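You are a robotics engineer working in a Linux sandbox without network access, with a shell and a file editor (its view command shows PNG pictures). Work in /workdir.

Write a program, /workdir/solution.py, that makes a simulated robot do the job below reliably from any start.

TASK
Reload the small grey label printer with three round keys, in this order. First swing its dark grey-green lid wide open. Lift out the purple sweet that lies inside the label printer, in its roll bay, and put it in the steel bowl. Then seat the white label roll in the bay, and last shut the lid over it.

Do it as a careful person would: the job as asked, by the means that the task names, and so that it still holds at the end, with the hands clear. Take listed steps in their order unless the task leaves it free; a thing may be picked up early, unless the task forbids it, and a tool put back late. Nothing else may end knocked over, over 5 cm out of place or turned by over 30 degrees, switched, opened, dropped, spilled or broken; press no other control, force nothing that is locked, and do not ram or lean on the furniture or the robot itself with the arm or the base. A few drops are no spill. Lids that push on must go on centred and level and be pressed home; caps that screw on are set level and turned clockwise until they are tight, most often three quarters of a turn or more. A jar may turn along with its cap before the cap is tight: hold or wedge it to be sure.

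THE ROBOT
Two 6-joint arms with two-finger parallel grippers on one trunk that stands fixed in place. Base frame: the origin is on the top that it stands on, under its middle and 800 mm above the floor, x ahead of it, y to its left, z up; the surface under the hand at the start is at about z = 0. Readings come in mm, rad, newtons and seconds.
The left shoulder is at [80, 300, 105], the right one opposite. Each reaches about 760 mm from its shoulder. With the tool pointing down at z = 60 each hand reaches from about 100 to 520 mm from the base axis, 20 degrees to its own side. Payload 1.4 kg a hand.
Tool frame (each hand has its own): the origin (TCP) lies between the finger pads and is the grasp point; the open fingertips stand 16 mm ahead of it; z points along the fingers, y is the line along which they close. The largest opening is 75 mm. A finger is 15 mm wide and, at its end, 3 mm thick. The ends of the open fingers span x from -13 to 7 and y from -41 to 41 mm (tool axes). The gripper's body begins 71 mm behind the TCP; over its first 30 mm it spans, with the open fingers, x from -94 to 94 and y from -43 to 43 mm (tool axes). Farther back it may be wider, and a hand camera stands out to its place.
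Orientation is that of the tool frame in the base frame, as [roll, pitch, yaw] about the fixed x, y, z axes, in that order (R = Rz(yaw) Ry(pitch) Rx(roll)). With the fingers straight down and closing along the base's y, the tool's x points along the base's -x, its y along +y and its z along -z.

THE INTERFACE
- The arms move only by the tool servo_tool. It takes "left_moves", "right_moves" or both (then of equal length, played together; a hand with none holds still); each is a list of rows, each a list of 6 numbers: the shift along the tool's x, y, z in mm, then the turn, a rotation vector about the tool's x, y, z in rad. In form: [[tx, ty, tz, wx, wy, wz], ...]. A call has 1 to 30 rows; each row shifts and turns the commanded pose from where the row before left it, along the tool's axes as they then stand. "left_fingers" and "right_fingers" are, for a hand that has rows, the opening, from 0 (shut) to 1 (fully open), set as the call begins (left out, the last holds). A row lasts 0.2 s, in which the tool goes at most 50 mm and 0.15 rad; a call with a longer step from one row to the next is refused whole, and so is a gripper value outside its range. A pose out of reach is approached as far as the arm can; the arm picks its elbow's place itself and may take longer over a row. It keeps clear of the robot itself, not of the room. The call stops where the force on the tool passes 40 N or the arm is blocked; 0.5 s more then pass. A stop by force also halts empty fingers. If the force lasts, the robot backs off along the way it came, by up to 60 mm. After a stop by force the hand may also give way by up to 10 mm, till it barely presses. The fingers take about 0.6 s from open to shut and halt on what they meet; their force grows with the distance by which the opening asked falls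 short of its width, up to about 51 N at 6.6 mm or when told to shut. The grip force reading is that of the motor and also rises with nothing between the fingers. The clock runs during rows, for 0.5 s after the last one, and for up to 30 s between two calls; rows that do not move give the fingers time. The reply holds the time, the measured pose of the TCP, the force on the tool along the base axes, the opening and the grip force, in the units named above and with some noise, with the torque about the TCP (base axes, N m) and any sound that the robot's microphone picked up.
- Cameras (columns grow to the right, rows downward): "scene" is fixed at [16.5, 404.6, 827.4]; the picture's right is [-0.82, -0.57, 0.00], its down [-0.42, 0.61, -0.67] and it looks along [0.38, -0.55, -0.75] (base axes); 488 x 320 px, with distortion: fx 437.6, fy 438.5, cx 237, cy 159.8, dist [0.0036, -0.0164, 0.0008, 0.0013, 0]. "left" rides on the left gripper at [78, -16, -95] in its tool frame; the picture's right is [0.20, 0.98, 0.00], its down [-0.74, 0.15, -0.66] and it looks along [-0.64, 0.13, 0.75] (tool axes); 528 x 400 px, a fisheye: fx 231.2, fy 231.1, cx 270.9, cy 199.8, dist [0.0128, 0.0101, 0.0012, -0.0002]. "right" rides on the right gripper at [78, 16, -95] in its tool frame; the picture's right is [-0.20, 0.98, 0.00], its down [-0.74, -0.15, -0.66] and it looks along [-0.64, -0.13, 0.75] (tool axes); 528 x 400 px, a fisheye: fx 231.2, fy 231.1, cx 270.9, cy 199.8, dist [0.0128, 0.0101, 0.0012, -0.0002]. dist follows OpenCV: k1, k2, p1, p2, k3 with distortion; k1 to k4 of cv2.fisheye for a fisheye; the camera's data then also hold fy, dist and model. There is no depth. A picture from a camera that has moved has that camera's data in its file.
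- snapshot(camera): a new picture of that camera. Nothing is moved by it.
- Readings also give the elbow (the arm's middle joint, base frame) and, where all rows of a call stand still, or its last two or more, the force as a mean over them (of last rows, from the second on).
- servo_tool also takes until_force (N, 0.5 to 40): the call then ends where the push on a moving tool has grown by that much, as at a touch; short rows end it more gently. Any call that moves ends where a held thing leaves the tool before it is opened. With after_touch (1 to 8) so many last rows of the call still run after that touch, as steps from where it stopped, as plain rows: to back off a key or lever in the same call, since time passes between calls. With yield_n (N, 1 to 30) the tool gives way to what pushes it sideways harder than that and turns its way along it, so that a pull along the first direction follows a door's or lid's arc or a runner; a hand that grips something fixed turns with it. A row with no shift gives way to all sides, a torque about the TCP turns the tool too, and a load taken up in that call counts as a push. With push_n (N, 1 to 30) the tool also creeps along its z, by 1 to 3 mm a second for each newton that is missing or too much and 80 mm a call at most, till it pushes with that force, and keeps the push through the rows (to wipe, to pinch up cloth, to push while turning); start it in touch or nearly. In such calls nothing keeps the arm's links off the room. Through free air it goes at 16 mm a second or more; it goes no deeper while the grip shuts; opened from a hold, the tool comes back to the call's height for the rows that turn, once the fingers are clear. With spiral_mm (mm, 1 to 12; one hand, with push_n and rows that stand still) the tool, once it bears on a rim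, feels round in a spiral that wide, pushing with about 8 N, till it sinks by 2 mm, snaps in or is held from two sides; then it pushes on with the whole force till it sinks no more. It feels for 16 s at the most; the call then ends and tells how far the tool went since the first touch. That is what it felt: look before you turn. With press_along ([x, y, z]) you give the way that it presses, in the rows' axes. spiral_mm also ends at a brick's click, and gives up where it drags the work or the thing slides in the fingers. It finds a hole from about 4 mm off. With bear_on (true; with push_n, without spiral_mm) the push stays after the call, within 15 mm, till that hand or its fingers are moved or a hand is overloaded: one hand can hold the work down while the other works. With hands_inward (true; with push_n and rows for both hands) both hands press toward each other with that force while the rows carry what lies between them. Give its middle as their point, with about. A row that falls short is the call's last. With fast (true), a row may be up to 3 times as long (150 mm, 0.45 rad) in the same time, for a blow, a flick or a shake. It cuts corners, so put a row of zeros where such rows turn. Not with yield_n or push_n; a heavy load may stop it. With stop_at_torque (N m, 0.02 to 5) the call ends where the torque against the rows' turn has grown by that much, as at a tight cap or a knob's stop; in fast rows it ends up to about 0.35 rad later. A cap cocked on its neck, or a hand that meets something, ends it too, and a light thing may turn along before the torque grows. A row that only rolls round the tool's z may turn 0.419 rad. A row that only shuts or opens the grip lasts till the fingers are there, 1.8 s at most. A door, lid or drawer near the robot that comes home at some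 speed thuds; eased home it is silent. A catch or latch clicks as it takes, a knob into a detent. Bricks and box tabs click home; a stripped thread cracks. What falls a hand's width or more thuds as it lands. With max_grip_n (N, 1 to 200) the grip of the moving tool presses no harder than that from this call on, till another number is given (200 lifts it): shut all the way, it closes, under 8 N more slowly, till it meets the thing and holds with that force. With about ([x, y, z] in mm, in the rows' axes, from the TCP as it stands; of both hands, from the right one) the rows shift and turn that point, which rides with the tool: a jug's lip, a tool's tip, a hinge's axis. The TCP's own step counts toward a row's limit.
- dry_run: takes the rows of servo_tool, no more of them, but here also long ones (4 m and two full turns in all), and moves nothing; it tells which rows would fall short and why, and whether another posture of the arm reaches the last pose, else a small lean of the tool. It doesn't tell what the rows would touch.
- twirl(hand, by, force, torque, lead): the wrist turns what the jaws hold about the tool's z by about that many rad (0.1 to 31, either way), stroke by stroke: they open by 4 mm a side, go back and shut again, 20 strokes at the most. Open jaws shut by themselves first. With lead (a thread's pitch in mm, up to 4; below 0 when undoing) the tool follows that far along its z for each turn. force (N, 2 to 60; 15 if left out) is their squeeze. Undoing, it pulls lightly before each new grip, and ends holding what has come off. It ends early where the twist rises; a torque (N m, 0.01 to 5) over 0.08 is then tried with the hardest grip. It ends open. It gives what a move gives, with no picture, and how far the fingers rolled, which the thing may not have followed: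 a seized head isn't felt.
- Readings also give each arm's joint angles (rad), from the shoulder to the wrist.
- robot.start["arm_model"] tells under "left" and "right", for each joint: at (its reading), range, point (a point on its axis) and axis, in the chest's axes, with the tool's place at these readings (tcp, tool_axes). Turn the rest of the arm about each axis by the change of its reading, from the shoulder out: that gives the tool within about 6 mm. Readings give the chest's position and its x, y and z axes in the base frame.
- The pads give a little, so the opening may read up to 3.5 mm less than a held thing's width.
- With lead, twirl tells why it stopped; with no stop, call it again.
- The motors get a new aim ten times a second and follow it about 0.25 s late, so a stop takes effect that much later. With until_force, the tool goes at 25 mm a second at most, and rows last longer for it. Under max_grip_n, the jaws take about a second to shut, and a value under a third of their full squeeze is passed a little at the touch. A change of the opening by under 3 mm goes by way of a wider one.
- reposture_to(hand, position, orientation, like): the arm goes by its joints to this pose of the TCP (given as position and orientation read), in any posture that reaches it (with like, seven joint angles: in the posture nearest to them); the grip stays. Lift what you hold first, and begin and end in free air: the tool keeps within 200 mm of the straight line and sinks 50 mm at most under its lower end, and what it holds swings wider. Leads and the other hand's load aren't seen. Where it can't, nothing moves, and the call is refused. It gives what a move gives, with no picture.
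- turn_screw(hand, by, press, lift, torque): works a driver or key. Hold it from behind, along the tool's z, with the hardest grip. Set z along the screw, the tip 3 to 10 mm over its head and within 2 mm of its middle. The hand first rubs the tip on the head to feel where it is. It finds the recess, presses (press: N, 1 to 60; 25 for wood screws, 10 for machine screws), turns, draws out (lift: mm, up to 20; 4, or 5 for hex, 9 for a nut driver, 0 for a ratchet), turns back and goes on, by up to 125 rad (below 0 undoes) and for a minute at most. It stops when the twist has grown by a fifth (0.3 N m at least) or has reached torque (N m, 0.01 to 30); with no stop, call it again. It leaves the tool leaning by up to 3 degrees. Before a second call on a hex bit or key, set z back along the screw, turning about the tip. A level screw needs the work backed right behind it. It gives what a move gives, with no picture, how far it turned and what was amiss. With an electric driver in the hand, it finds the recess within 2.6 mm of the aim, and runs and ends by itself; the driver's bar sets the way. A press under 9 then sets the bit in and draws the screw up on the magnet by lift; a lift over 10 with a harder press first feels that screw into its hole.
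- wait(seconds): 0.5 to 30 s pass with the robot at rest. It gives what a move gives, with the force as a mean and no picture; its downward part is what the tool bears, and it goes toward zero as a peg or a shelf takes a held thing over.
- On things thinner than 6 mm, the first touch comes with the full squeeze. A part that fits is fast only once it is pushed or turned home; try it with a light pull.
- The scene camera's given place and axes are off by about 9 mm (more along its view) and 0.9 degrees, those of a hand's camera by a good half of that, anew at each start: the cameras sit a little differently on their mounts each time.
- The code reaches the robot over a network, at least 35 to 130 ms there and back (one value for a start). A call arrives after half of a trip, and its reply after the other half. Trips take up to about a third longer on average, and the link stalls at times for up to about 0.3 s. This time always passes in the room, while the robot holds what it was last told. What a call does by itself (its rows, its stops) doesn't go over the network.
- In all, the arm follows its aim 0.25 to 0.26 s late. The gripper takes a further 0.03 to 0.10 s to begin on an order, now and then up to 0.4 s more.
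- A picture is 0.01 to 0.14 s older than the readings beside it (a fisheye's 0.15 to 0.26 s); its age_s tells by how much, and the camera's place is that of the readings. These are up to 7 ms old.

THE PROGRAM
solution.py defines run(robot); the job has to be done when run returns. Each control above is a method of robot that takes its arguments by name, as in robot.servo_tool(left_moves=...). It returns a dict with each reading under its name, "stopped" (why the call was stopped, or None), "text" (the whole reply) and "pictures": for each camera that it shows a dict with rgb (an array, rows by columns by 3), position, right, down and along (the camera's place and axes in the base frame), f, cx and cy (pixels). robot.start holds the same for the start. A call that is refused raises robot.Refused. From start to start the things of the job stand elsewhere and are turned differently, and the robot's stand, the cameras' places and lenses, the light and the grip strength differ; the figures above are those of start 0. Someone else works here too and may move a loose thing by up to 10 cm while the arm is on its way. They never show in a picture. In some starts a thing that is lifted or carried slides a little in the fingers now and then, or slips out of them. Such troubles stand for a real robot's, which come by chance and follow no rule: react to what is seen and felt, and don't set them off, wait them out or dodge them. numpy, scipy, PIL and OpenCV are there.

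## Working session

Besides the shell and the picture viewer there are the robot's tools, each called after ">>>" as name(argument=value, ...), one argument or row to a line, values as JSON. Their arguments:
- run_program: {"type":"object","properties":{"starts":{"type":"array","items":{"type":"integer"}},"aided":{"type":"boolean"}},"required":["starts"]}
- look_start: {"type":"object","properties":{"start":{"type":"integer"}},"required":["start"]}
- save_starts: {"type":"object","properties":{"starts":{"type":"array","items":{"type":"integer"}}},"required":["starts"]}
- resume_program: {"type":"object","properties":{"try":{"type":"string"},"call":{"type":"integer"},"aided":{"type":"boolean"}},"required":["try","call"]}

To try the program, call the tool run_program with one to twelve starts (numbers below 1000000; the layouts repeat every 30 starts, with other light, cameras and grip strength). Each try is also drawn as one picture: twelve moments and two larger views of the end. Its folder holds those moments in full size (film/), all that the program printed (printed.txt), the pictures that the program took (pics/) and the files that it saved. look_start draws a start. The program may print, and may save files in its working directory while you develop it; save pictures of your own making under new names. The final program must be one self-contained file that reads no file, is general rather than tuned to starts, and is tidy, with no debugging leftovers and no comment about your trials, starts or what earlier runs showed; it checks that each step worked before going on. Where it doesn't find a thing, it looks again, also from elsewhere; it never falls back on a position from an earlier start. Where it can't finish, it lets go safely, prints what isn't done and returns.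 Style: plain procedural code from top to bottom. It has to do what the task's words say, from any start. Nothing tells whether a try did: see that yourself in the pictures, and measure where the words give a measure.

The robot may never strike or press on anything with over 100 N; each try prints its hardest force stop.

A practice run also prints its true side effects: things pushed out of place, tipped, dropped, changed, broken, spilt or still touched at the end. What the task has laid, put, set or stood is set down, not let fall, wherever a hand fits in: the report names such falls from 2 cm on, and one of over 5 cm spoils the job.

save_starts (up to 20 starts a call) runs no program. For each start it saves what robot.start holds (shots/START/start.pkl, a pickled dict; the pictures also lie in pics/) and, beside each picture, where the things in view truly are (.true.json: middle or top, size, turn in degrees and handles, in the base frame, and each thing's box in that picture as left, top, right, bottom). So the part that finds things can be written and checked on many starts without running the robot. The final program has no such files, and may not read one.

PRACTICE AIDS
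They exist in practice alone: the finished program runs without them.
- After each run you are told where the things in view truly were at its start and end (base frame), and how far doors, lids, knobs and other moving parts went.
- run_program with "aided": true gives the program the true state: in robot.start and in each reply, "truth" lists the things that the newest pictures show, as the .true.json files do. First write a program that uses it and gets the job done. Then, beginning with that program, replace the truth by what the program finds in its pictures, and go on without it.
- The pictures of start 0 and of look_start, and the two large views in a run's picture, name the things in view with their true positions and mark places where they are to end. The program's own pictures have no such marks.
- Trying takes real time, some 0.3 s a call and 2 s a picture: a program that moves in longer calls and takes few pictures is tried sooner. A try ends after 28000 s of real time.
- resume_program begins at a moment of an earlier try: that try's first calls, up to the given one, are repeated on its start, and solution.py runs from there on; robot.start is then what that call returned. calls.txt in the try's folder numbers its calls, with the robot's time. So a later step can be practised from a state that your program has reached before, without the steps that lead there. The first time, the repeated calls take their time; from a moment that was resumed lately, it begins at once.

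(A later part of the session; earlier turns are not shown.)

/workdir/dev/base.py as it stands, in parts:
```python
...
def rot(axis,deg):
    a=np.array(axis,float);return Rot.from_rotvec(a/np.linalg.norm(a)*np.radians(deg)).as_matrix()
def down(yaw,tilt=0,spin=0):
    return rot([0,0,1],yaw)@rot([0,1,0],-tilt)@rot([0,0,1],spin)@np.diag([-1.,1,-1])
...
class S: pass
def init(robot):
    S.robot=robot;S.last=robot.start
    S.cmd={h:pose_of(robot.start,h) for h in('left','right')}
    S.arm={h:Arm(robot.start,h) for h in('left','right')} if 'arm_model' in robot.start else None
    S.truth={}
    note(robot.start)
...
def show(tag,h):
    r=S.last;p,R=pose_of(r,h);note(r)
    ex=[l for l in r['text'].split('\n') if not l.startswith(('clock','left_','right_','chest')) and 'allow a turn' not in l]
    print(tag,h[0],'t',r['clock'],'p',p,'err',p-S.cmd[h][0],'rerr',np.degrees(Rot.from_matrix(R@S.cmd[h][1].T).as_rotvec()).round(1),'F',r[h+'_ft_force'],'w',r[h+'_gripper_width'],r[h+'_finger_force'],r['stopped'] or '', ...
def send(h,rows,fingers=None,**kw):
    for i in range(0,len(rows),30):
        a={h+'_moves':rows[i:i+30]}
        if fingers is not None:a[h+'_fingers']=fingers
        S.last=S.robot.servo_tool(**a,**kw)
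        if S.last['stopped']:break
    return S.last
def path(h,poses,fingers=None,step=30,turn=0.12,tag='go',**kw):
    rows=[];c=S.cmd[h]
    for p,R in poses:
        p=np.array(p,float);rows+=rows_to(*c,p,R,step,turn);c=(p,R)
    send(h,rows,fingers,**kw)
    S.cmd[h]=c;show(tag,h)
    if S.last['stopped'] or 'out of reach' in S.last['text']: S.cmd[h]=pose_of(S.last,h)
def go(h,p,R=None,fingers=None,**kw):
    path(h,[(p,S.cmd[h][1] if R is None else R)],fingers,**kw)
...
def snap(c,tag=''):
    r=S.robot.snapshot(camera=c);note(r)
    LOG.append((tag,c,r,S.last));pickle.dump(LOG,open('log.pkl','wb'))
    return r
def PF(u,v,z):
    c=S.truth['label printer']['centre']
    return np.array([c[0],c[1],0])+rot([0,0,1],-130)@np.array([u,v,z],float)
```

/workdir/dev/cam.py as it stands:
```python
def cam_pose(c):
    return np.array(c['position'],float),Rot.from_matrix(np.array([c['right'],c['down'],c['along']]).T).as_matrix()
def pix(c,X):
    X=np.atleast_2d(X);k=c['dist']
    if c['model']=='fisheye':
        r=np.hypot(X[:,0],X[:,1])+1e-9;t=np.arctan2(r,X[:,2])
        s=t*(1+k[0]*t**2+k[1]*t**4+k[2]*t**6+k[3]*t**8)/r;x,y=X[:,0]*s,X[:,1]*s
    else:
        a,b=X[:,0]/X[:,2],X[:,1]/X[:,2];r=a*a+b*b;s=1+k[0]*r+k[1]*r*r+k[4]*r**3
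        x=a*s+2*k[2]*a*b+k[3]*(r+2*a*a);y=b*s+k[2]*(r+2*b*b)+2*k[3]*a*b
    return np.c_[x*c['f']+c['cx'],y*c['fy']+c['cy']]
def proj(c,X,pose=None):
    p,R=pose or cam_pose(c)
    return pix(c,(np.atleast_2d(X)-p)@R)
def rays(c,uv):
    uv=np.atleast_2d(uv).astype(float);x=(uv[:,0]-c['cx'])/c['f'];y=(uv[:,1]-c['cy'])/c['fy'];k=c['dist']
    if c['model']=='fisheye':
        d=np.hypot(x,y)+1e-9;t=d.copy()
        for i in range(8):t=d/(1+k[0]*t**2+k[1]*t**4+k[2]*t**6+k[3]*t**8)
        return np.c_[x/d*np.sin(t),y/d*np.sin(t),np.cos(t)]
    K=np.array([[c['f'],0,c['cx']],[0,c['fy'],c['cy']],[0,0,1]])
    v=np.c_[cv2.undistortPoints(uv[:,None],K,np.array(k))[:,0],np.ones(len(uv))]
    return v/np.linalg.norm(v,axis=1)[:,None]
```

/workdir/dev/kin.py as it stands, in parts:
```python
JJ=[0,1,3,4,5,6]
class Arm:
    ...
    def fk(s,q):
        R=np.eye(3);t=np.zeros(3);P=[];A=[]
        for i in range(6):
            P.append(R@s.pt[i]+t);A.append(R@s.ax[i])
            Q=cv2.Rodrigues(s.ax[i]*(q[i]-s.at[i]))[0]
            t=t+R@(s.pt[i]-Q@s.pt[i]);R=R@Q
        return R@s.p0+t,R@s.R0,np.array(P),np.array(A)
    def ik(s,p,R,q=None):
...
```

View /workdir/m.png

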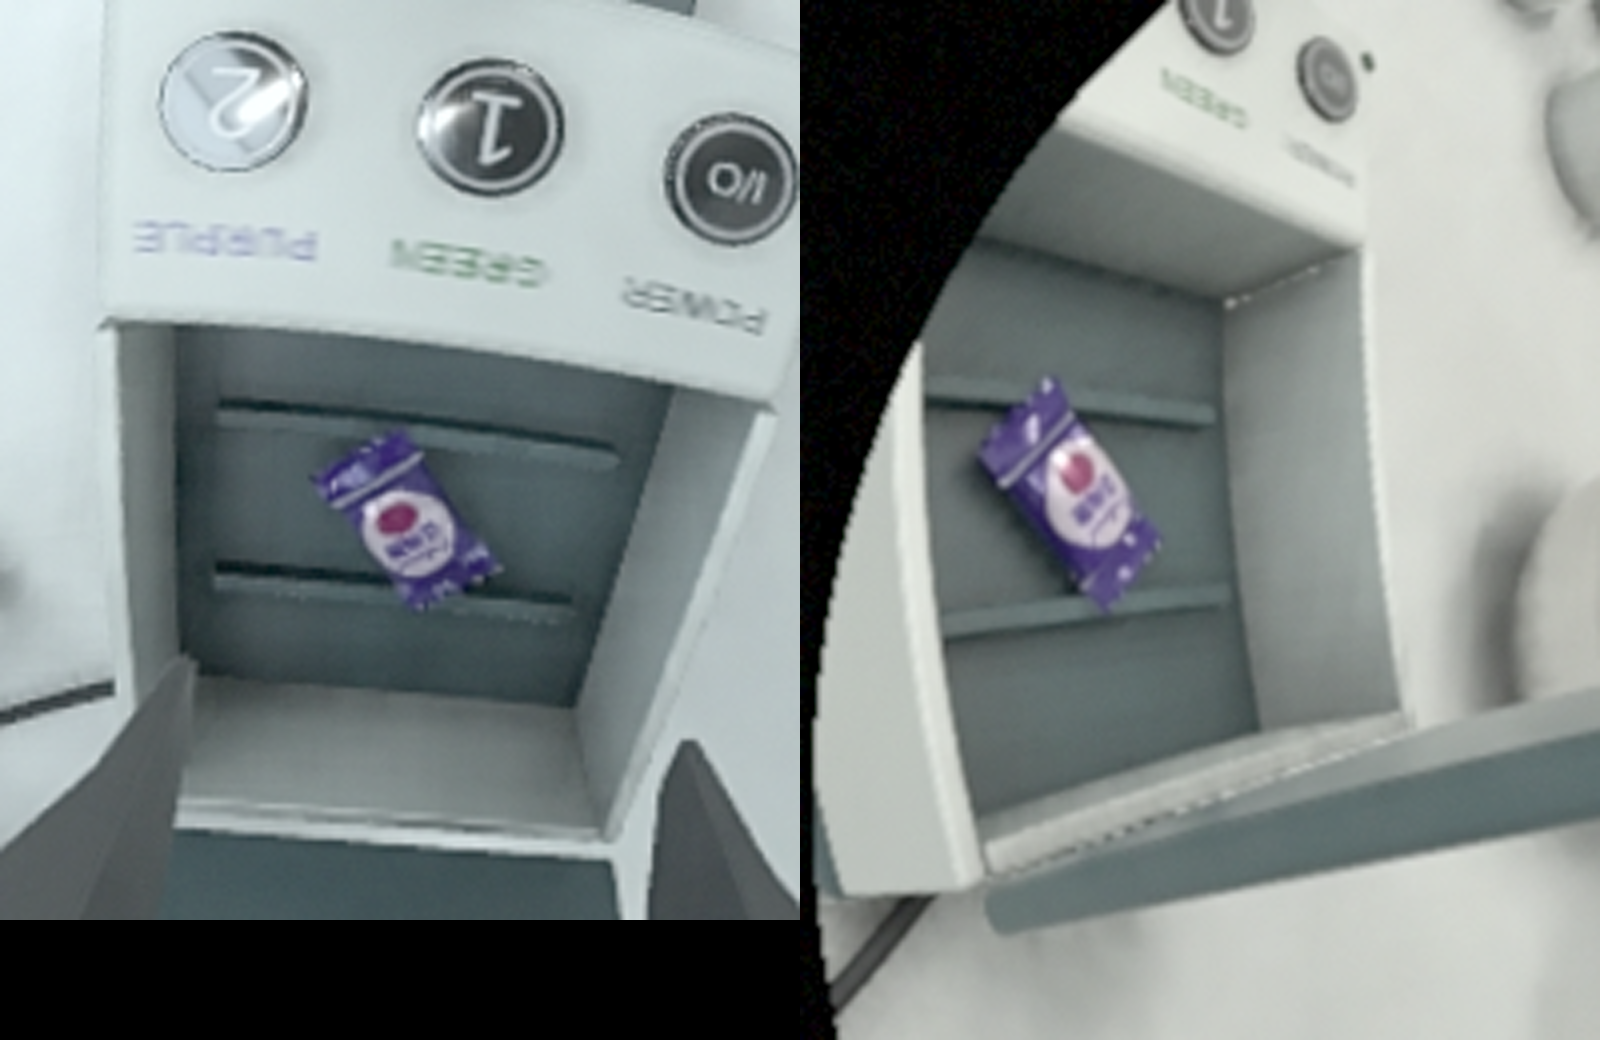

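```bash
cd /workdir; cat >> dev/kin.py <<'E'
def joints(h): return np.array(S.last[h+'_joint angles'])[JJ]
def swing(h,p,R,fingers=None,tag='swing'):
    A=S.arm[h];q0,_=A.ik(*S.cmd[h],joints(h));q1,m=A.ik(np.array(p,float),R,q0)
    if m<0.02: print('unreachable',p,m);return False
    n=int(np.abs(q1-q0).max()/0.1)+1
    path(h,[A.fk(q0+(q1-q0)*t)[:2] for t in np.linspace(0,1,n+1)[1:]],fingers,step=45,turn=0.14,tag=tag);return True
E
cat > dev/e1.py <<'E'
def run(robot):
    init(robot)
    rng=np.random.default_rng(int(abs(robot.start['pictures']['scene']['position'][0])))
    for h in('left','right'):
        sg=1 if h=='left' else -1
        go(h,[330,280*sg,190],down(0,20))
        A=S.arm[h];n=0
        cp=np.array([78,-16*sg,-95.]);CR=Rot.from_rotvec([-34.35,-28,74.7] if sg>0 else [-29.5,-36.3,96.8],degrees=True).as_matrix()
        while n<14:
            p=PF(rng.uniform(-90,90),rng.uniform(-80,130),rng.uniform(140,240))
            az=np.degrees(np.arctan2(p[1]-300*sg,p[0]-60))
            R=rot([np.cos(np.radians(az)),np.sin(np.radians(az)),0],rng.uniform(-25,25))@down(az,rng.uniform(0,45 if sg>0 else 60),rng.uniform(-60,60))
            if A.ik(p,R)[1]<0.1 or (p+R@cp)[2]<150:continue
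            q=pix(robot.start['pictures'][h],(np.array([PF(0,50,94),PF(0,-43,88)])-p-R@cp)@R@CR)
            if not ((q[:,1]>25)&(q[:,1]<190)&(abs(q[:,0]-270)<150)).all():continue
            swing(h,p,R);send(h,[[0]*6]);snap(h);n+=1
        swing(h,[330,280*sg,190],down(0,20))
    snap('scene')
    print('')
E
sed -i 's/^    print(tag,h\[0\]/    if VERB or ex: print(tag,h[0]/; s/^LOG=\[\]/LOG=[];VERB=1/' dev/base.py
(cat dev/base.py dev/kin.py dev/cam.py dev/e1.py; echo VERB=0) > solution.py
```

```text
(no output)
```

>>> run_program(
  starts=[0,1,2,16],
  aided=true,
)

```text
start 0: the program ran to its end; ended at 105 s after 89 calls; force stops 0; side effects: none; picture: runs/007_start0/film.png
truly, at the start (base frame, mm): lid of the label printer middle [306.0, -22.0, 92.0], turned to -0.0 degrees (shut 0.0, open 105.0); steel mixing bowl middle [540.0, 159.0, 40.0], turned 66.0 degrees; label roll middle [245.0, -178.0, 21.0], turned 84.0 degrees; purple tub lid middle [370.0, 430.0, 64.0], turned -90.0 degrees; label printer cord middle [363.0, -221.0, 9.0]; label printer plug middle [518.0, -248.0, 21.0], turned -129.0 degrees; tub with the purple lid middle [370.0, 430.0, 33.0], turned -90.0 degrees; green tub lid middle [230.0, 430.0, 64.0], turned -90.0 degrees; tub with the green lid middle [230.0, 430.0, 33.0], turned -90.0 degrees; shop scale middle [370.0, -530.0, 210.0], turned -90.0 degrees; power key of the label printer middle [258.0, 68.0, 89.0], slid to -0.0 (shut 0.0, open 2.0); green sweets key of the label printer middle [234.0, 39.0, 89.0], slid to -0.0 (shut 0.0, open 2.0); sweet scoop middle [300.0, 565.0, 21.0], turned 2.0 degrees; label printer middle [267.0, 11.0, 44.0], turned -130.0 degrees; purple sweets key of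 the label printer middle [210.0, 9.0, 89.0], slid to -0.0 (shut 0.0, open 2.0); tongs middle [326.0, 690.0, 15.0], turned 0.0 degrees
truly, at the end (base frame, mm): lid of the label printer middle [306.0, -22.0, 92.0], turned to -0.0 degrees (shut 0.0, open 105.0); steel mixing bowl middle [540.0, 159.0, 40.0], turned 66.0 degrees; label roll middle [245.0, -178.0, 21.0], turned 84.0 degrees; roll bay of the label printer top [305.0, -21.0, 39.0], turned -130.0 degrees; label printer cord middle [363.0, -221.0, 9.0]; power key of the label printer middle [258.0, 68.0, 89.0], slid to -0.0 (shut 0.0, open 2.0); label printer plug middle [518.0, -248.0, 21.0], turned -129.0 degrees; green sweets key of the label printer middle [234.0, 39.0, 89.0], slid to -0.0 (shut 0.0, open 2.0); shop scale middle [370.0, -530.0, 210.0], turned -90.0 degrees; purple sweets key of the label printer middle [210.0, 9.0, 89.0], slid to -0.0 (shut 0.0, open 2.0); label printer middle [267.0, 11.0, 44.0], turned -130.0 degrees; shop scale tare button middle [226.0, -590.0, 64.0], slid to -0.0 (shut 0.0, open 2.0); glass storage jar middle [606.0, 140.0, 512.0], turned -90.0 degrees
truly, parts that move: lid of the label printer turns from 0 (shut) to 105 (open) degrees: -0 at the start, -0 to -0 on the way, -0 at the end; power key of the label printer slides from 0 (shut) to 2 (open) mm: -0 at the start, -0 to -0 on the way, -0 at the end; green sweets key of the label printer slides from 0 (shut) to 2 (open) mm: -0 at the start, -0 to -0 on the way, -0 at the end; purple sweets key of the label printer slides from 0 (shut) to 2 (open) mm: -0 at the start, -0 to -0 on the way, -0 at the end; shop scale tare button slides from 0 (shut) to 2 (open) mm: -0 at the start, -0 to -0 on the way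, -0 at the end

start 1: the program ran to its end; ended at 100 s after 89 calls; force stops 0; side effects: none; picture: runs/007_start1/film.png
truly, at the start (base frame, mm): lid of the label printer middle [306.0, -72.0, 92.0], turned to -0.0 degrees (shut 0.0, open 105.0); steel mixing bowl middle [528.0, 188.0, 40.0], turned 72.0 degrees; label roll middle [294.0, -320.0, 21.0], turned -55.0 degrees; roll bay of the label printer top [305.0, -71.0, 39.0], turned -130.0 degrees; purple tub lid middle [370.0, 380.0, 64.0], turned -90.0 degrees; label printer cord middle [371.0, -275.0, 9.0]; tub with the purple lid middle [370.0, 380.0, 33.0], turned -90.0 degrees; label printer plug middle [518.0, -298.0, 21.0], turned -130.0 degrees; green tub lid middle [230.0, 380.0, 64.0], turned -90.0 degrees; tub with the green lid middle [230.0, 380.0, 33.0], turned -90.0 degrees; sweet scoop middle [300.0, 515.0, 21.0], turned 2.0 degrees; shop scale middle [370.0, -580.0, 210.0], turned -90.0 degrees; label printer middle [267.0, -39.0, 44.0], turned -130.0 degrees; power key of the label printer middle [258.0, 18.0, 89.0], slid to -0.0 (shut 0.0, open 2.0); purple sweets key of the label printer middle [210.0, -41.0, 89.0], slid to -0.0 (shut 0.0, open 2.0); green sweets key of the label printer middle [234.0, -11.0, 89.0], slid to -0.0 (shut 0.0, open 2.0)
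truly, at the end (base frame, mm): lid of the label printer middle [306.0, -72.0, 92.0], turned to -0.0 degrees (shut 0.0, open 105.0); steel mixing bowl middle [528.0, 188.0, 40.0], turned 72.0 degrees; label roll middle [294.0, -320.0, 21.0], turned -55.0 degrees; roll bay of the label printer top [305.0, -71.0, 39.0], turned -130.0 degrees; purple tub lid middle [370.0, 380.0, 64.0], turned -90.0 degrees; label printer cord middle [371.0, -275.0, 9.0]; green tub lid middle [230.0, 380.0, 64.0], turned -90.0 degrees; tub with the purple lid middle [370.0, 380.0, 33.0], turned -90.0 degrees; tub with the green lid middle [230.0, 380.0, 33.0], turned -90.0 degrees; label printer plug middle [518.0, -298.0, 21.0], turned -130.0 degrees; purple sweets key of the label printer middle [210.0, -41.0, 89.0], slid to -0.0 (shut 0.0, open 2.0); label printer middle [267.0, -39.0, 44.0], turned -130.0 degrees; power key of the label printer middle [258.0, 18.0, 89.0], slid to -0.0 (shut 0.0, open 2.0); sweet scoop middle [300.0, 515.0, 21.0], turned 2.0 degrees; green sweets key of the label printer middle [234.0, -11.0, 89.0], slid to -0.0 (shut 0.0, open 2.0); shop scale middle [370.0, -580.0, 210.0], turned -90.0 degrees
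truly, parts that move: lid of the label printer turns from 0 (shut) to 105 (open) degrees: -0 at the start, -0 to -0 on the way, -0 at the end; power key of the label printer slides from 0 (shut) to 2 (open) mm: -0 at the start, -0 to -0 on the way, -0 at the end; purple sweets key of the label printer slides from 0 (shut) to 2 (open) mm: -0 at the start, -0 to -0 on the way, -0 at the end; green sweets key of the label printer slides from 0 (shut) to 2 (open) mm: -0 at the start, -0 to -0 on the way, -0 at the end; shop scale tare button slides from 0 (shut) to 2 (open) mm: -0 at the start, -0 to -0 on the way, -0 at the end

start 2: the program ran to its end; ended at 96 s after 89 calls; force stops 0; side effects: none; picture: runs/007_start2/film.png
truly, at the start (base frame, mm): lid of the label printer middle [306.0, 28.0, 92.0], turned to -0.0 degrees (shut 0.0, open 105.0); steel mixing bowl middle [437.0, 298.0, 40.0], turned 97.0 degrees; label roll middle [260.0, -171.0, 22.0], turned 134.0 degrees; label printer cord middle [368.0, -174.0, 9.0]; label printer plug middle [518.0, -198.0, 21.0], turned -129.0 degrees; shop scale middle [370.0, -480.0, 210.0], turned -90.0 degrees; purple tub lid middle [370.0, 480.0, 64.0], turned -90.0 degrees; tub with the purple lid middle [370.0, 480.0, 33.0], turned -90.0 degrees; green tub lid middle [230.0, 480.0, 64.0], turned -90.0 degrees; tub with the green lid middle [230.0, 480.0, 33.0], turned -90.0 degrees; label printer middle [267.0, 61.0, 44.0], turned -130.0 degrees; shop scale tare button middle [226.0, -540.0, 64.0], slid to -0.0 (shut 0.0, open 2.0); sweet scoop middle [300.0, 615.0, 21.0], turned 2.0 degrees; tub with the white lid middle [606.0, 370.0, 463.0], turned -90.0 degrees; shop scale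 cord middle [647.0, -605.0, 30.0]; ink pad middle [606.0, 525.0, 438.0], turned -90.0 degrees
truly, at the end (base frame, mm): lid of the label printer middle [306.0, 28.0, 92.0], turned to -0.0 degrees (shut 0.0, open 105.0); purple sweet middle [305.0, 29.0, 49.0], turned -90.0 degrees; steel mixing bowl middle [437.0, 298.0, 40.0], turned 97.0 degrees; label roll middle [260.0, -171.0, 22.0], turned 134.0 degrees; roll bay of the label printer top [305.0, 29.0, 39.0], turned -130.0 degrees; power key of the label printer middle [258.0, 118.0, 89.0], slid to -0.0 (shut 0.0, open 2.0); label printer cord middle [368.0, -174.0, 9.0]; shop scale middle [370.0, -480.0, 210.0], turned -90.0 degrees; green sweets key of the label printer middle [234.0, 89.0, 89.0], slid to -0.0 (shut 0.0, open 2.0); purple tub lid middle [370.0, 480.0, 64.0], turned -90.0 degrees; green tub lid middle [230.0, 480.0, 64.0], turned -90.0 degrees; label printer plug middle [518.0, -198.0, 21.0], turned -129.0 degrees; tub with the purple lid middle [370.0, 480.0, 33.0], turned -90.0 degrees; purple sweets key of the label printer middle [210.0, 59.0, 89.0], slid to -0.0 (shut 0.0, open 2.0); tub with the green lid middle [230.0, 480.0, 33.0], turned -90.0 degrees; label printer middle [267.0, 61.0, 44.0], turned -130.0 degrees
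truly, parts that move: lid of the label printer turns from 0 (shut) to 105 (open) degrees: -0 at the start, -0 to -0 on the way, -0 at the end; shop scale tare button slides from 0 (shut) to 2 (open) mm: -0 at the start, -0 to -0 on the way, -0 at the end; green sweets key of the label printer slides from 0 (shut) to 2 (open) mm: -0 at the start, -0 to -0 on the way, -0 at the end; power key of the label printer slides from 0 (shut) to 2 (open) mm: -0 at the start, -0 to -0 on the way, -0 at the end; purple sweets key of the label printer slides from 0 (shut) to 2 (open) mm: -0 at the start, -0 to -0 on the way, -0 at the end

start 16: the program ran to its end; ended at 102 s after 89 calls; force stops 0; side effects: none; picture: runs/007_start16/film.png
truly, at the start (base frame, mm): lid of the label printer middle [306.0, -122.0, 92.0], turned to -0.0 degrees (shut 0.0, open 105.0); steel mixing bowl middle [529.0, 100.0, 40.0], turned -98.0 degrees; label roll middle [215.0, -354.0, 21.0], turned 28.0 degrees; roll bay of the label printer top [305.0, -121.0, 39.0], turned -130.0 degrees; purple tub lid middle [370.0, 330.0, 64.0], turned -90.0 degrees; tub with the purple lid middle [370.0, 330.0, 33.0], turned -90.0 degrees; label printer cord middle [363.0, -321.0, 9.0]; label printer plug middle [518.0, -348.0, 21.0], turned -129.0 degrees; green tub lid middle [230.0, 330.0, 64.0], turned -90.0 degrees; tub with the green lid middle [230.0, 330.0, 33.0], turned -90.0 degrees; sweet scoop middle [300.0, 465.0, 21.0], turned 2.0 degrees; label printer middle [267.0, -89.0, 44.0], turned -130.0 degrees; purple sweets key of the label printer middle [210.0, -91.0, 89.0], slid to -0.0 (shut 0.0, open 2.0); green sweets key of the label printer middle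 [234.0, -61.0, 89.0], slid to -0.0 (shut 0.0, open 2.0); power key of the label printer middle [258.0, -32.0, 89.0], slid to -0.0 (shut 0.0, open 2.0); tongs middle [326.0, 590.0, 15.0], turned 0.0 degrees
truly, at the end (base frame, mm): lid of the label printer middle [306.0, -122.0, 92.0], turned to -0.0 degrees (shut 0.0, open 105.0); purple sweet middle [305.0, -121.0, 49.0], turned -90.0 degrees; steel mixing bowl middle [529.0, 100.0, 40.0], turned -98.0 degrees; label roll middle [215.0, -354.0, 21.0], turned 28.0 degrees; roll bay of the label printer top [305.0, -121.0, 39.0], turned -130.0 degrees; purple tub lid middle [370.0, 330.0, 64.0], turned -90.0 degrees; green tub lid middle [230.0, 330.0, 64.0], turned -90.0 degrees; tub with the purple lid middle [370.0, 330.0, 33.0], turned -90.0 degrees; label printer cord middle [363.0, -321.0, 9.0]; tub with the green lid middle [230.0, 330.0, 33.0], turned -90.0 degrees; purple sweets key of the label printer middle [210.0, -91.0, 89.0], slid to -0.0 (shut 0.0, open 2.0); label printer middle [267.0, -89.0, 44.0], turned -130.0 degrees; green sweets key of the label printer middle [234.0, -61.0, 89.0], slid to -0.0 (shut 0.0, open 2.0); label printer plug middle [518.0, -348.0, 21.0], turned -129.0 degrees; power key of the label printer middle [258.0, -32.0, 89.0], slid to -0.0 (shut 0.0, open 2.0); ink pad middle [606.0, 375.0, 438.0], turned -90.0 degrees
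truly, parts that move: lid of the label printer turns from 0 (shut) to 105 (open) degrees: -0 at the start, -0 to -0 on the way, -0 at the end; purple sweets key of the label printer slides from 0 (shut) to 2 (open) mm: -0 at the start, -0 to -0 on the way, -0 at the end; green sweets key of the label printer slides from 0 (shut) to 2 (open) mm: -0 at the start, -0 to -0 on the way, -0 at the end; power key of the label printer slides from 0 (shut) to 2 (open) mm: -0 at the start, -0 to -0 on the way, -0 at the end
```

```bash
cd /workdir; cat > dev/fit.py <<'E'
from scipy.ndimage import map_coordinates
DIM=dict(bu=62,bv0=-68,bv1=111,bz=39,pu=60,pv0=-66,pv1=-8,wi=56,wb=106,lu=59,lv0=-3,lv1=107,lz0=88.5,lz1=94,tu=38,tv0=-111.5,tz0=35,tz1=38,kr=12,kz=89,ku=38,kv=-43.4,eu=-55,ev=-57,er=2.5,fz=39,wv1=110)
PIVOT=np.array([0,111,89.])
def solids(lid,D=DIM):
    I=np.eye(3);Q=rot([1,0,0],-lid);g=type('D',(),D)
    B=[((-g.bu,g.bv0,0),(g.bu,g.bv1,g.bz),0,I),((-g.pu,g.pv0,g.bz),(g.pu,g.pv1,88),1,I),
       ((g.wi,g.pv1,g.bz),(g.pu,g.wv1,88),1,I),((-g.pu,g.pv1,g.bz),(-g.wi,g.wv1,88),1,I),((-g.wi,g.wb,g.bz),(g.wi,g.wv1,88),1,I),
       ((-g.tu,g.tv0,g.tz0),(g.tu,g.bv0,g.tz1),0,I),((-g.lu,g.lv0,g.lz0),(g.lu,g.lv1,g.lz1),0,Q),
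       ((-g.bu-8,g.bv0-8,-1),(g.bu+8,g.bv1+8,5),np.nan,I),((-g.tu-4,g.bv0-5,g.bz-2),(g.tu+4,g.bv0,g.bz+10),np.nan,I),
       ((-27,-3.5,g.lz1),(27,6.5,113),np.nan,Q)]
    if lid<5:B+=[((-g.wi+4,g.pv1,g.bz),(g.wi-4,g.wb,87),0,I),((-g.pu-1,g.pv1,g.bz),(-g.wi+4,g.lv0+1,89),np.nan,I),((g.wi-4,g.pv1,g.bz),(g.pu+1,g.lv0+1,89),np.nan,I)]
    else:B+=[((-32,18,g.bz),(32,82,60),np.nan,I)]
    return [(np.array(a,float)-PIVOT,np.array(b,float)-PIVOT,t,q) for a,b,t,q in B]
def cast(B,o,d):
    best=np.full(len(d),1e9);tone=np.ones(len(d))
    for lo,hi,t,Q in B:
        oo=(o-PIVOT)@Q;dd=d@Q+1e-12;a=(lo-oo)/dd;b=(hi-oo)/dd
        near=np.minimum(a,b).max(1);far=np.maximum(a,b).min(1)
        hit=(near<far)&(near>0)&(near<best);best[hit]=near[hit];tone[hit]=t
    return best,tone
def samples(lid,D=DIM):
    X=[];T=[];onlid=[];ring=[]
    for j,(lo,hi,t,Q) in enumerate(solids(lid,D)[:7]):
        l0,h0=solids(0)[j][:2]
        for a in range(3):
            n=int((h0[a]-l0[a]-8)/4)
            if n<2:continue
            b,c=(a+1)%3,(a+2)%3
            for sb in(lo,hi):
                for sc in(lo,hi):
                    P=np.zeros((n,3));P[:,a]=np.linspace(lo[a]+4,hi[a]-4,n);P[:,b]=sb[b];P[:,c]=sc[c]
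                    X.append(P@Q.T+PIVOT);T.append(np.tile(Q[:,a],(n,1)));onlid+=[j==6]*n;ring+=[False]*n
    for u,v,z,r,n in[(s*D['ku'],D['kv'],D['kz'],D['kr'],16) for s in(-1,0,1)]+[(D['eu'],D['ev'],88.2,D['er'],4)]:
        a=np.arange(n)*2*np.pi/n
        X.append(np.c_[u+r*np.cos(a),v+r*np.sin(a),z+0*a]);T.append(np.c_[-np.sin(a),np.cos(a),0*a]);onlid+=[False]*n;ring+=[True]*n
    return np.vstack(X),np.vstack(T),np.array(onlid),np.array(ring)
def clear_view(c,h,width):
    H,W=c['rgb'].shape[:2];m=np.zeros((H,W),np.uint8)
    if h=='scene':m[3:-3,3:-3]=1;return m
    cv2.circle(m,(int(c['cx']),int(c['cy'])),258,1,-1);m[:3]=0;m[310:]=0
    cp,CR=MOUNT[h]
    for s in(-1,1):
        w=width/2
        P=[(x,s*(w+y),z) for x,y,z in[(8,-1,19),(8,5,19),(-14,-1,19),(-14,5,19),(-8,33,-48),(-8,-1,-48),(-70,33,-66),(-70,-1,-66),(-15,33,-66),(-15,-1,-66)]]
        cv2.fillConvexPoly(m,cv2.convexHull(proj(c,np.array(P,float),(cp,CR)).astype(np.int32)),0)
    return cv2.erode(m,np.ones((7,7),np.uint8))
MOUNT={'left':(np.array([78,-16,-95.]),Rot.from_rotvec([-34.35,-28,74.7],degrees=True).as_matrix()),'right':(np.array([78,16,-95.]),Rot.from_rotvec([-29.5,-36.3,96.8],degrees=True).as_matrix())}
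def look_up(img,uv,order=1):
    return map_coordinates(img,[uv[...,1],uv[...,0]],order=order,mode='constant')
def visible(c,pose,lid,mask):
    X,T,onlid,ring=samples(lid);B=solids(lid);o=pose[0]
    d=X-o;L=np.linalg.norm(d,axis=1);d/=L[:,None]
    n=np.cross(d,T);n/=np.linalg.norm(n,axis=1)[:,None]+1e-9
    seen=cast(B,o,d)[0]>L-1.5
    t=[cast(B,o,X+s*n-o)[1] for s in(-3,-.4,.4,3)]
    sign=np.where((t[0]==t[1])&(t[2]==t[3]),t[2]-t[1],0)
    sign[ring]=np.where(d[ring,2]<-0.3,1,0)
    uv=proj(c,X,pose);tg=proj(c,X+T*.1,pose)-uv;N=np.c_[-tg[:,1],tg[:,0]];N/=np.linalg.norm(N,axis=1)[:,None]+1e-12
    N*=np.sign(((proj(c,X+n*.1,pose)-uv)*N).sum(1))[:,None]
    ok=seen&(np.abs(sign)==1)&(look_up(mask,uv,0)>0)
    return np.flatnonzero(ok),X[ok],uv[ok],N[ok]*sign[ok,None],onlid[ok]
def grey(c):
    g=cv2.GaussianBlur(c['rgb'].astype(np.float32).mean(2),(0,0),0.7)
    return g/np.percentile(g,75)
def nudge(pose,d):
    return pose[0]+d[:3],cv2.Rodrigues(np.radians(d[3:6]))[0]@pose[1]
def coarse(c,pose,lid,mask,g,reach=40):
    b=cv2.GaussianBlur(g,(0,0),1.6);gx=cv2.Sobel(b,-1,1,0)/8*mask;gy=cv2.Sobel(b,-1,0,1)/8*mask
    i,X,uv,N,_=visible(c,pose,lid,np.ones_like(mask));X=X[::2];N=N[::2]
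    best=(-1,pose);H,W=g.shape
    if len(X)<10:return pose
    a=np.arange(-reach,reach+1,2.5)/c['f']
    for roll in(-4.5,-1.5,1.5,4.5):
        for ax in a:
            Rs=Rot.from_rotvec(np.c_[np.full(len(a),ax),a,np.full(len(a),np.radians(roll))]).as_matrix()
            q=pix(c,(((X-pose[0])@pose[1])@Rs).reshape(-1,3)).round().astype(int).reshape(len(a),-1,2)
            x=q[...,0].clip(0,W-1);y=q[...,1].clip(0,H-1)
            s=np.clip(gx[y,x]*N[:,0]+gy[y,x]*N[:,1],-0.02,0.04).sum(1);k=s.argmax()
            if s[k]>best[0]:best=(s[k],(pose[0],pose[1]@Rs[k]))
    return best[1]
def find_edges(g,uv,N,W):
    s=np.arange(-W-1,W+1.01,0.5);pr=look_up(g,uv[:,None]+N[:,None]*s[:,None])
    gr=(pr[:,2:]-pr[:,:-2]);s=s[1:-1]
    peak=(gr[:,1:-1]>=gr[:,:-2])&(gr[:,1:-1]>=gr[:,2:])
    k=(np.minimum(gr[:,1:-1],0.12)*peak*(1-0.5*(s[1:-1]/W)**2)).argmax(1)+1;r=np.arange(len(uv))
    a,b,cc=gr[r,k-1],gr[r,k],gr[r,k+1]
    off=s[k]+0.25*np.clip((a-cc)/np.minimum(a-2*b+cc,-1e-6),-2,2)
    return uv+N*off[:,None],(b>0.035)&peak[r,k-1]
def fit_printer(c,h,width,pose,lid=0.,search=True):
    g=grey(c);mask=clear_view(c,h,width);prior=pose
    if search:pose=coarse(c,pose,lid,mask,g)
    for W in(10,8,6,4,3,2.5):
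        idx,X,uv,N,onlid=visible(c,pose,lid,mask)
        if len(X)<20:return None
        m,ok=find_edges(g,uv,N,W)
        def res(d):
            Y=X.copy()
            if lid>5:Y[onlid]=(X[onlid]-PIVOT)@rot([1,0,0],-d[6]).T+PIVOT
            p=nudge(pose,d)
            return np.r_[((proj(c,Y,p)-m)*N).sum(1)*ok,(p[0]-prior[0])/8,cv2.Rodrigues(p[1]@prior[1].T)[0].ravel()/0.05,d[6]/10]
        d=np.zeros(7)
        for it in range(3):
            r=res(d);J=np.array([(res(d+e*1e-3)-r)/1e-3 for e in np.eye(7)]).T
            w=np.r_[1/(1+(r[:-7]/(W/4))**2),np.ones(7)]
            Hs=J.T@(J*w[:,None]);d-=np.linalg.solve(Hs,J.T@(w*r))
        r=res(d)[:-7];pose=nudge(pose,d);lid+=d[6]
    good=ok&(np.abs(r)<1.2)
    return dict(pose=pose,lid=lid,share=good.mean(),n=good.sum(),idx=idx[good],X=X[good],m=m[good],N=N[good],rms=r[good].std(),info=Hs,uv=uv,good=good,mask=mask)
def in_printer(pose,xy,yaw):
    Q=rot([0,0,1],yaw);return Q.T@(pose[0]-[xy[0],xy[1],0]),Q.T@pose[1]
E
cat > ba.py <<'E'
for f in ['base','kin','cam','fit']:exec(open(f'dev/{f}.py').read())
import glob,sys,os
from scipy.optimize import least_squares
V=[]
for run in sorted(glob.glob('runs/007*')):
    for tag,h,r,last in pickle.load(open(run+'/log.pkl','rb')):
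        if h=='scene':continue
        T={t['name']:t for t in r['truth']};c=r['pictures'][h]
        V.append(dict(run=run,h=h,c=c,last=last,xy=T['label printer']['centre'][:2],w=75,lid=0.))
L=pickle.load(open('runs/006_start0/log.pkl','rb'))
for k in (10,12,15,18,19):
    tag,h,r,last=L[k];T={t['name']:t for t in r['truth']}
    V.append(dict(run='006',h=h,c=r['pictures'][h],last=last,xy=T['label printer']['centre'][:2],w=last[h+'_gripper_width'],lid=T['lid of the label printer']['now']))
for rnd in range(3):
    t0=time.time()
    for v in V:
        v['p0']=in_printer(cam_pose(v['c']),v['xy'],-130)
        v['f']=fit_printer(v['c'],v['h'],v['w'],v['f']['pose'] if rnd and v['f']['share']>.6 else v['p0'],v['lid'],not(rnd and v['f']['share']>.6))
    print(time.time()-t0,np.percentile([v['f']['share'] for v in V],[0,5,25,50]),np.median([v['f']['rms'] for v in V]),[(round(v['f']['share'],2),round(v['f']['lid'],1)) for v in V[-5:]])
    G=[v for v in V if v['f']['share']>.55];keys=list(DIM)
    D0=dict(DIM);sig=np.array([0.1 if k in('kv','ku','bu','tv0') else 3 for k in keys])
    if rnd==0:P0=np.array([DIM[k] for k in keys],float)
    Hs=np.diag(1/sig**2)*4;b=Hs@(np.array([DIM[k] for k in keys])-P0)
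    cache={}
    for v in G:
        f=v['f'];l=round(f['lid'],2)
        if l not in cache:cache[l]=[samples(l,D0)[0]]+[samples(l,{**D0,k:D0[k]+.01})[0] for k in keys]
        Xs=cache[l];R=lambda X,p:((proj(v['c'],X[f['idx']],p)-f['m'])*f['N']).sum(1)
        r=R(Xs[0],f['pose']);Jm=np.array([(R(X,f['pose'])-r)/.01 for X in Xs[1:]]).T
        Jp=np.array([(R(Xs[0],nudge(f['pose'],e*1e-3))-r)/1e-3 for e in np.eye(6)]).T
        Pm=np.eye(len(r))-Jp@np.linalg.pinv(Jp);Hs+=Jm.T@Pm@Jm;b+=Jm.T@Pm@r
    d=-np.linalg.solve(Hs,b)
    for k,x in zip(keys,d):DIM[k]=round(float(DIM[k]+x),2)
    print(DIM)
pickle.dump(V,open('V.pkl','wb'))
o=[]
for v in V[3:112:16]+V[-2:]:
    im=v['c']['rgb'][...,::-1].copy();f=v['f'];im[f['mask']==0]//=2;im[f['mask']==0,0]+=60
    for q,gd in zip(f['uv'],f['good']):im[int(round(q[1])),int(round(q[0]))]=(0,255,0) if gd else (0,0,255)
    o.append(im[:330])
cv2.imwrite('m.png',np.vstack([np.hstack(o[i:i+3]) for i in(0,3,6)]))
E
time python3 ba.py
```

```text
39.258729696273804 [0.48 0.71 0.8  0.85] 0.4259400030633727 [(np.float64(0.83), np.float64(83.5)), (np.float64(0.74), np.float64(98.8)), (np.float64(0.81), np.float64(99.5)), (np.float64(0.75), np.float64(90.6)), (np.float64(0.8), np.float64(65.1))]
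{'bu': 61.93, 'bv0': -66.23, 'bv1': 110.81, 'bz': 40.98, 'pu': 59.83, 'pv0': -66.26, 'pv1': -7.29, 'wi': 55.41, 'wb': 106.28, 'lu': 59.3, 'lv0': -2.9, 'lv1': 108.44, 'lz0': 89.11, 'lz1': 94.81, 'tu': 39.64, 'tv0': -111.51, 'tz0': 34.67, 'tz1': 36.98, 'kr': 11.49, 'kz': 89.56, 'ku': 38.0, 'kv': -43.41, 'eu': -55.04, 'ev': -57.25, 'er': 2.68, 'fz': 39.0, 'wv1': 111.47}
28.35328960418701 [0.48 0.84 0.92 0.96] 0.3297917449898537 [(np.float64(0.89), np.float64(83.2)), (np.float64(0.84), np.float64(97.9)), (np.float64(0.81), np.float64(99.2)), (np.float64(0.93), np.float64(97.9)), (np.float64(0.92), np.float64(98.4))]
{'bu': 61.83, 'bv0': -65.81, 'bv1': 110.85, 'bz': 41.37, 'pu': 59.85, 'pv0': -66.31, 'pv1': -6.81, 'wi': 55.26, 'wb': 106.31, 'lu': 59.43, 'lv0': -2.96, 'lv1': 109.24, 'lz0': 89.3, 'lz1': 95.26, 'tu': 40.09, 'tv0': -111.51, 'tz0': 34.38, 'tz1': 36.68, 'kr': 11.31, 'kz': 89.81, 'ku': 38.09, 'kv': -43.43, 'eu': -55.14, 'ev': -57.33, 'er': 2.74, 'fz': 39.0, 'wv1': 112.01}
30.461764097213745 [0.47 0.86 0.94 0.98] 0.2907141849847566 [(np.float64(0.89), np.float64(83.2)), (np.float64(0.86), np.float64(97.4)), (np.float64(0.8), np.float64(98.9)), (np.float64(0.94), np.float64(100.4)), (np.float64(0.97), np.float64(110.6))]
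{'bu': 61.87, 'bv0': -65.2, 'bv1': 109.75, 'bz': 41.74, 'pu': 59.84, 'pv0': -66.34, 'pv1': -6.7, 'wi': 55.15, 'wb': 106.29, 'lu': 59.39, 'lv0': -3.06, 'lv1': 109.19, 'lz0': 89.43, 'lz1': 95.47, 'tu': 40.13, 'tv0': -111.49, 'tz0': 34.53, 'tz1': 36.66, 'kr': 11.29, 'kz': 89.91, 'ku': 38.09, 'kv': -43.45, 'eu': -55.17, 'ev': -57.37, 'er': 2.71, 'fz': 39.0, 'wv1': 111.74}
real	1m45.703s
user	1m46.105s
sys	0m0.528s
```

View /workdir/m.png

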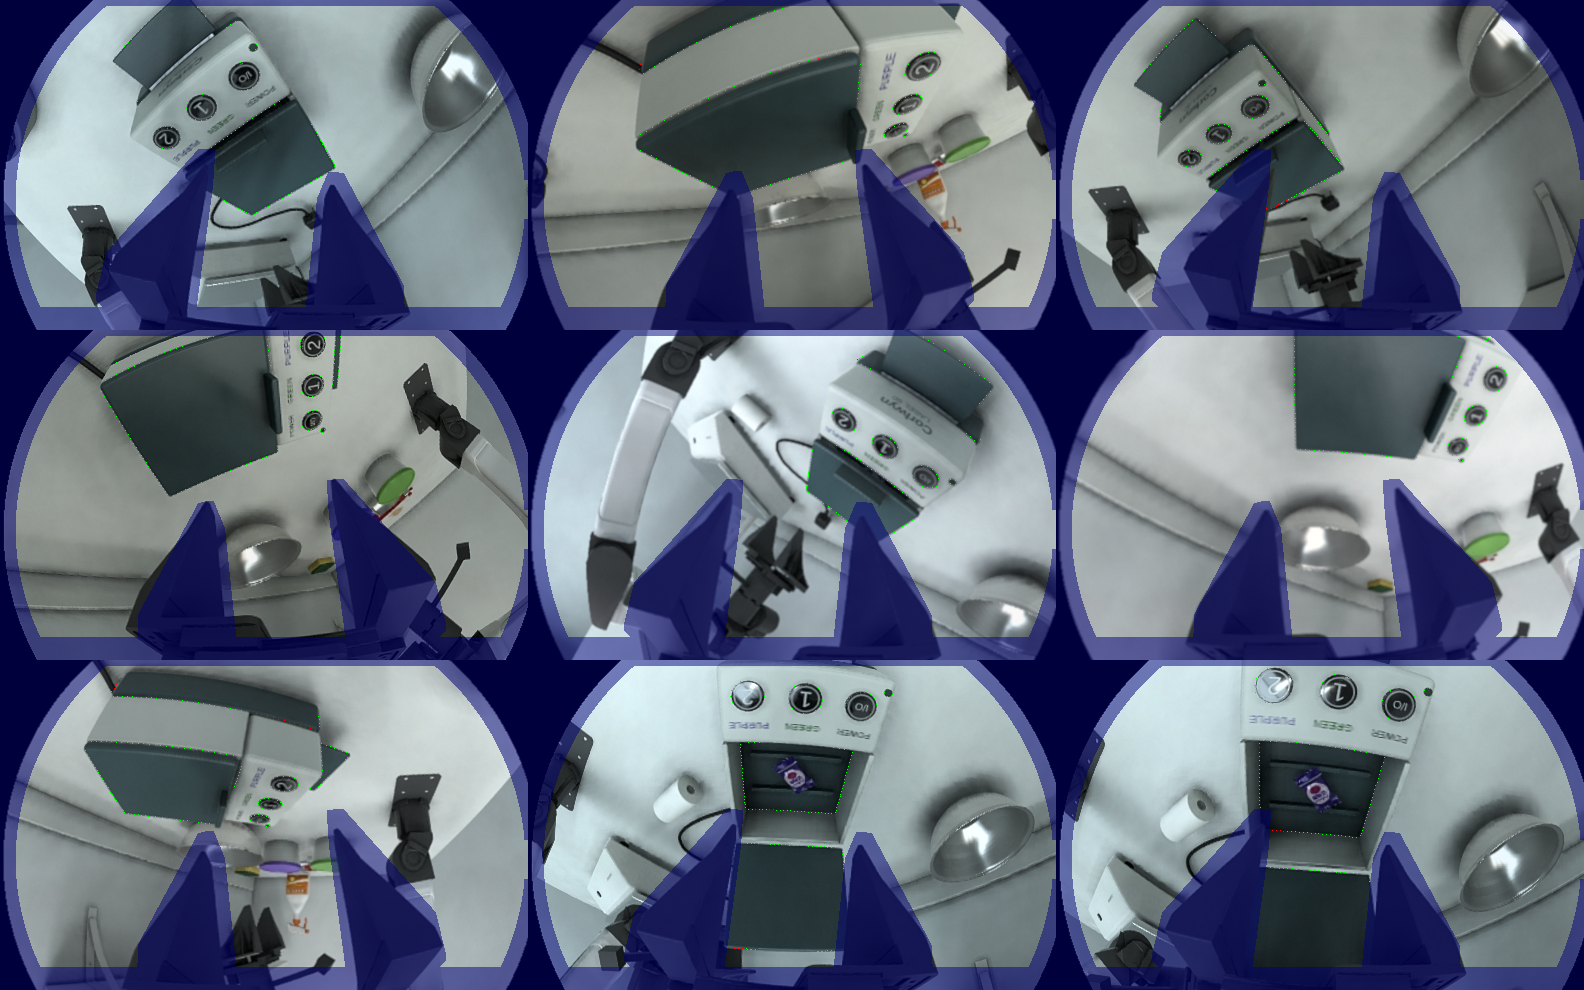

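```bash
cd /workdir; sed -i "s/^DIM=.*/DIM={'bu': 61.87, 'bv0': -65.2, 'bv1': 110.5, 'bz': 41.74, 'pu': 59.84, 'pv0': -66.34, 'pv1': -6.7, 'wi': 55.15, 'wb': 106.29, 'lu': 59.39, 'lv0': -3.06, 'lv1': 109.19, 'lz0': 89.43, 'lz1': 95.47, 'tu': 40.13, 'tv0': -111.49, 'tz0': 34.53, 'tz1': 36.66, 'kr': 11.29, 'kz': 89.91, 'ku': 38.09, 'kv': -43.45, 'eu': -55.17, 'ev': -57.37, 'er': 2.71, 'fz': 39.0, 'wv1': 111.2}/" dev/fit.py
cat > reg.py <<'E'
for f in ['base','kin','cam','fit']:exec(open(f'dev/{f}.py').read())
from scipy.optimize import least_squares
V=pickle.load(open('V.pkl','rb'))
Q=rot([0,0,1],-130)
for run in sorted({v['run'] for v in V if '007' in v['run']}):
  st=pickle.load(open('shots/%s/start.pkl'%run.split('start')[1],'rb'))
  for h in('left','right'):
    A=Arm(st,h);G=[v for v in V if v['run']==run and v['h']==h and v['f']['share']>.8 and v['f']['n']>80]
    def res(x,raw=False):
        o=[]
        for v in G:
            q=np.array(v['last'][h+'_joint angles'])[JJ]
            p,R,_,_=A.fk(q+np.radians(x[:6]));cp,CR=nudge(MOUNT[h],x[6:12])
            P=nudge((p+R@cp,R@CR),np.zeros(6))
            mp,mR=v['f']['pose'];mp=Q@mp+[*v['xy'],0];mR=Q@mR
            tip=CR.T@(np.array([0,0,16])-cp)
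            e=np.r_[mp+mR@tip-P[0]-P[1]@tip,Rot.from_matrix(mR@P[1].T).as_rotvec(degrees=True)]
            o.append(e)
        if raw:return np.array(o)
        return np.r_[(np.array(o)/[1,1,1,.3,.3,.3]).ravel(),x[:6]/3,x[6:9]/3,x[9:12]/.4]
    s=least_squares(res,np.zeros(12))
    e0=res(np.zeros(12),1);e=res(s.x,1)
    print(run[-7:],h,len(G),'raw',e0.mean(0).round(1),e0.std(0).round(1),'\n   x',s.x.round(1),'res',e.std(0).round(2))
E
python3 reg.py
```

```text
_start0 left 14 raw [ 1.2  9.5 -2.9  3.4 -1.7 -1.3] [3.9 1.7 2.  0.4 0.6 0.3] 
   x [ 0.3  1.1 -0.5  1.3  2.4 -2.2  4.9 -2.1 -2.9 -0.2 -0.   0.1] res [1.04 0.81 0.95 0.19 0.12 0.17]
_start0 right 14 raw [ 1.8 -2.4 -9.5 -1.5  1.1 -0.1] [1.9 1.1 1.7 0.6 0.3 0.3] 
   x [-0.8  0.8 -0.3  1.5 -0.  -0.4  0.6  1.8  5.2 -0.6 -0.2 -0.1] res [0.71 0.77 1.01 0.23 0.27 0.16]
_start1 left 11 raw [-10.1  12.2  -1.8   1.2   0.2   1.2] [4.  5.3 3.2 0.3 0.5 0.2] 
   x [ 0.2  0.2 -0.1  1.4  1.2  1.3 10.8 -4.7 -6.   0.3 -0.3  0.1] res [0.52 0.59 0.59 0.18 0.14 0.26]
_start1 right 14 raw [-0.8 -4.9  2.6 -1.6  0.2  2.5] [1.7 1.9 2.9 1.1 0.8 0.2] 
   x [-0.9  0.7 -0.2  1.2 -1.2 -3.5 -2.   1.7 -6.2  0.2 -0.2 -0.1] res [0.75 0.9  1.41 0.19 0.25 0.22]
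start16 left 14 raw [-12.4 -20.5   8.2  -4.7  -2.1  -0.8] [2.2 2.6 3.6 0.3 1.  0.3] 
   x [ 2.9 -0.3  1.  -5.4  1.   1.5  2.8 -0.4 -3.1  0.2 -0.5 -0. ] res [2.05 2.21 2.06 0.66 0.62 0.2 ]
start16 right 14 raw [-0.7 -5.8 -2.1 -0.8  1.5 -3.3] [1.1 1.2 1.8 0.9 0.9 0.4] 
   x [-0.   0.4  0.2  0.8  1.4  3.2  0.3 -1.6 -2.5 -0.2 -0.2  0.1] res [0.56 0.98 1.14 0.3  0.23 0.29]
_start2 left 14 raw [-7.9 -9.4  0.8 -0.9 -1.2 -0.1] [4.8 2.2 2.8 0.2 0.5 0.2] 
   x [ 1.  -1.   1.4 -1.7  0.5  0.9 -3.3 -8.4  0.3 -0.  -0.3  0.3] res [0.99 1.16 1.23 0.38 0.3  0.18]
_start2 right 14 raw [-6.4  1.5 -8.4 -0.1  1.2  0.7] [1.8 1.1 2.4 0.7 0.3 0.5] 
   x [-0.   0.1  0.8 -0.3 -1.3  0.   1.9  2.3  2.8 -0.2  0.2 -0.1] res [1.08 0.83 0.92 0.37 0.22 0.28]
```

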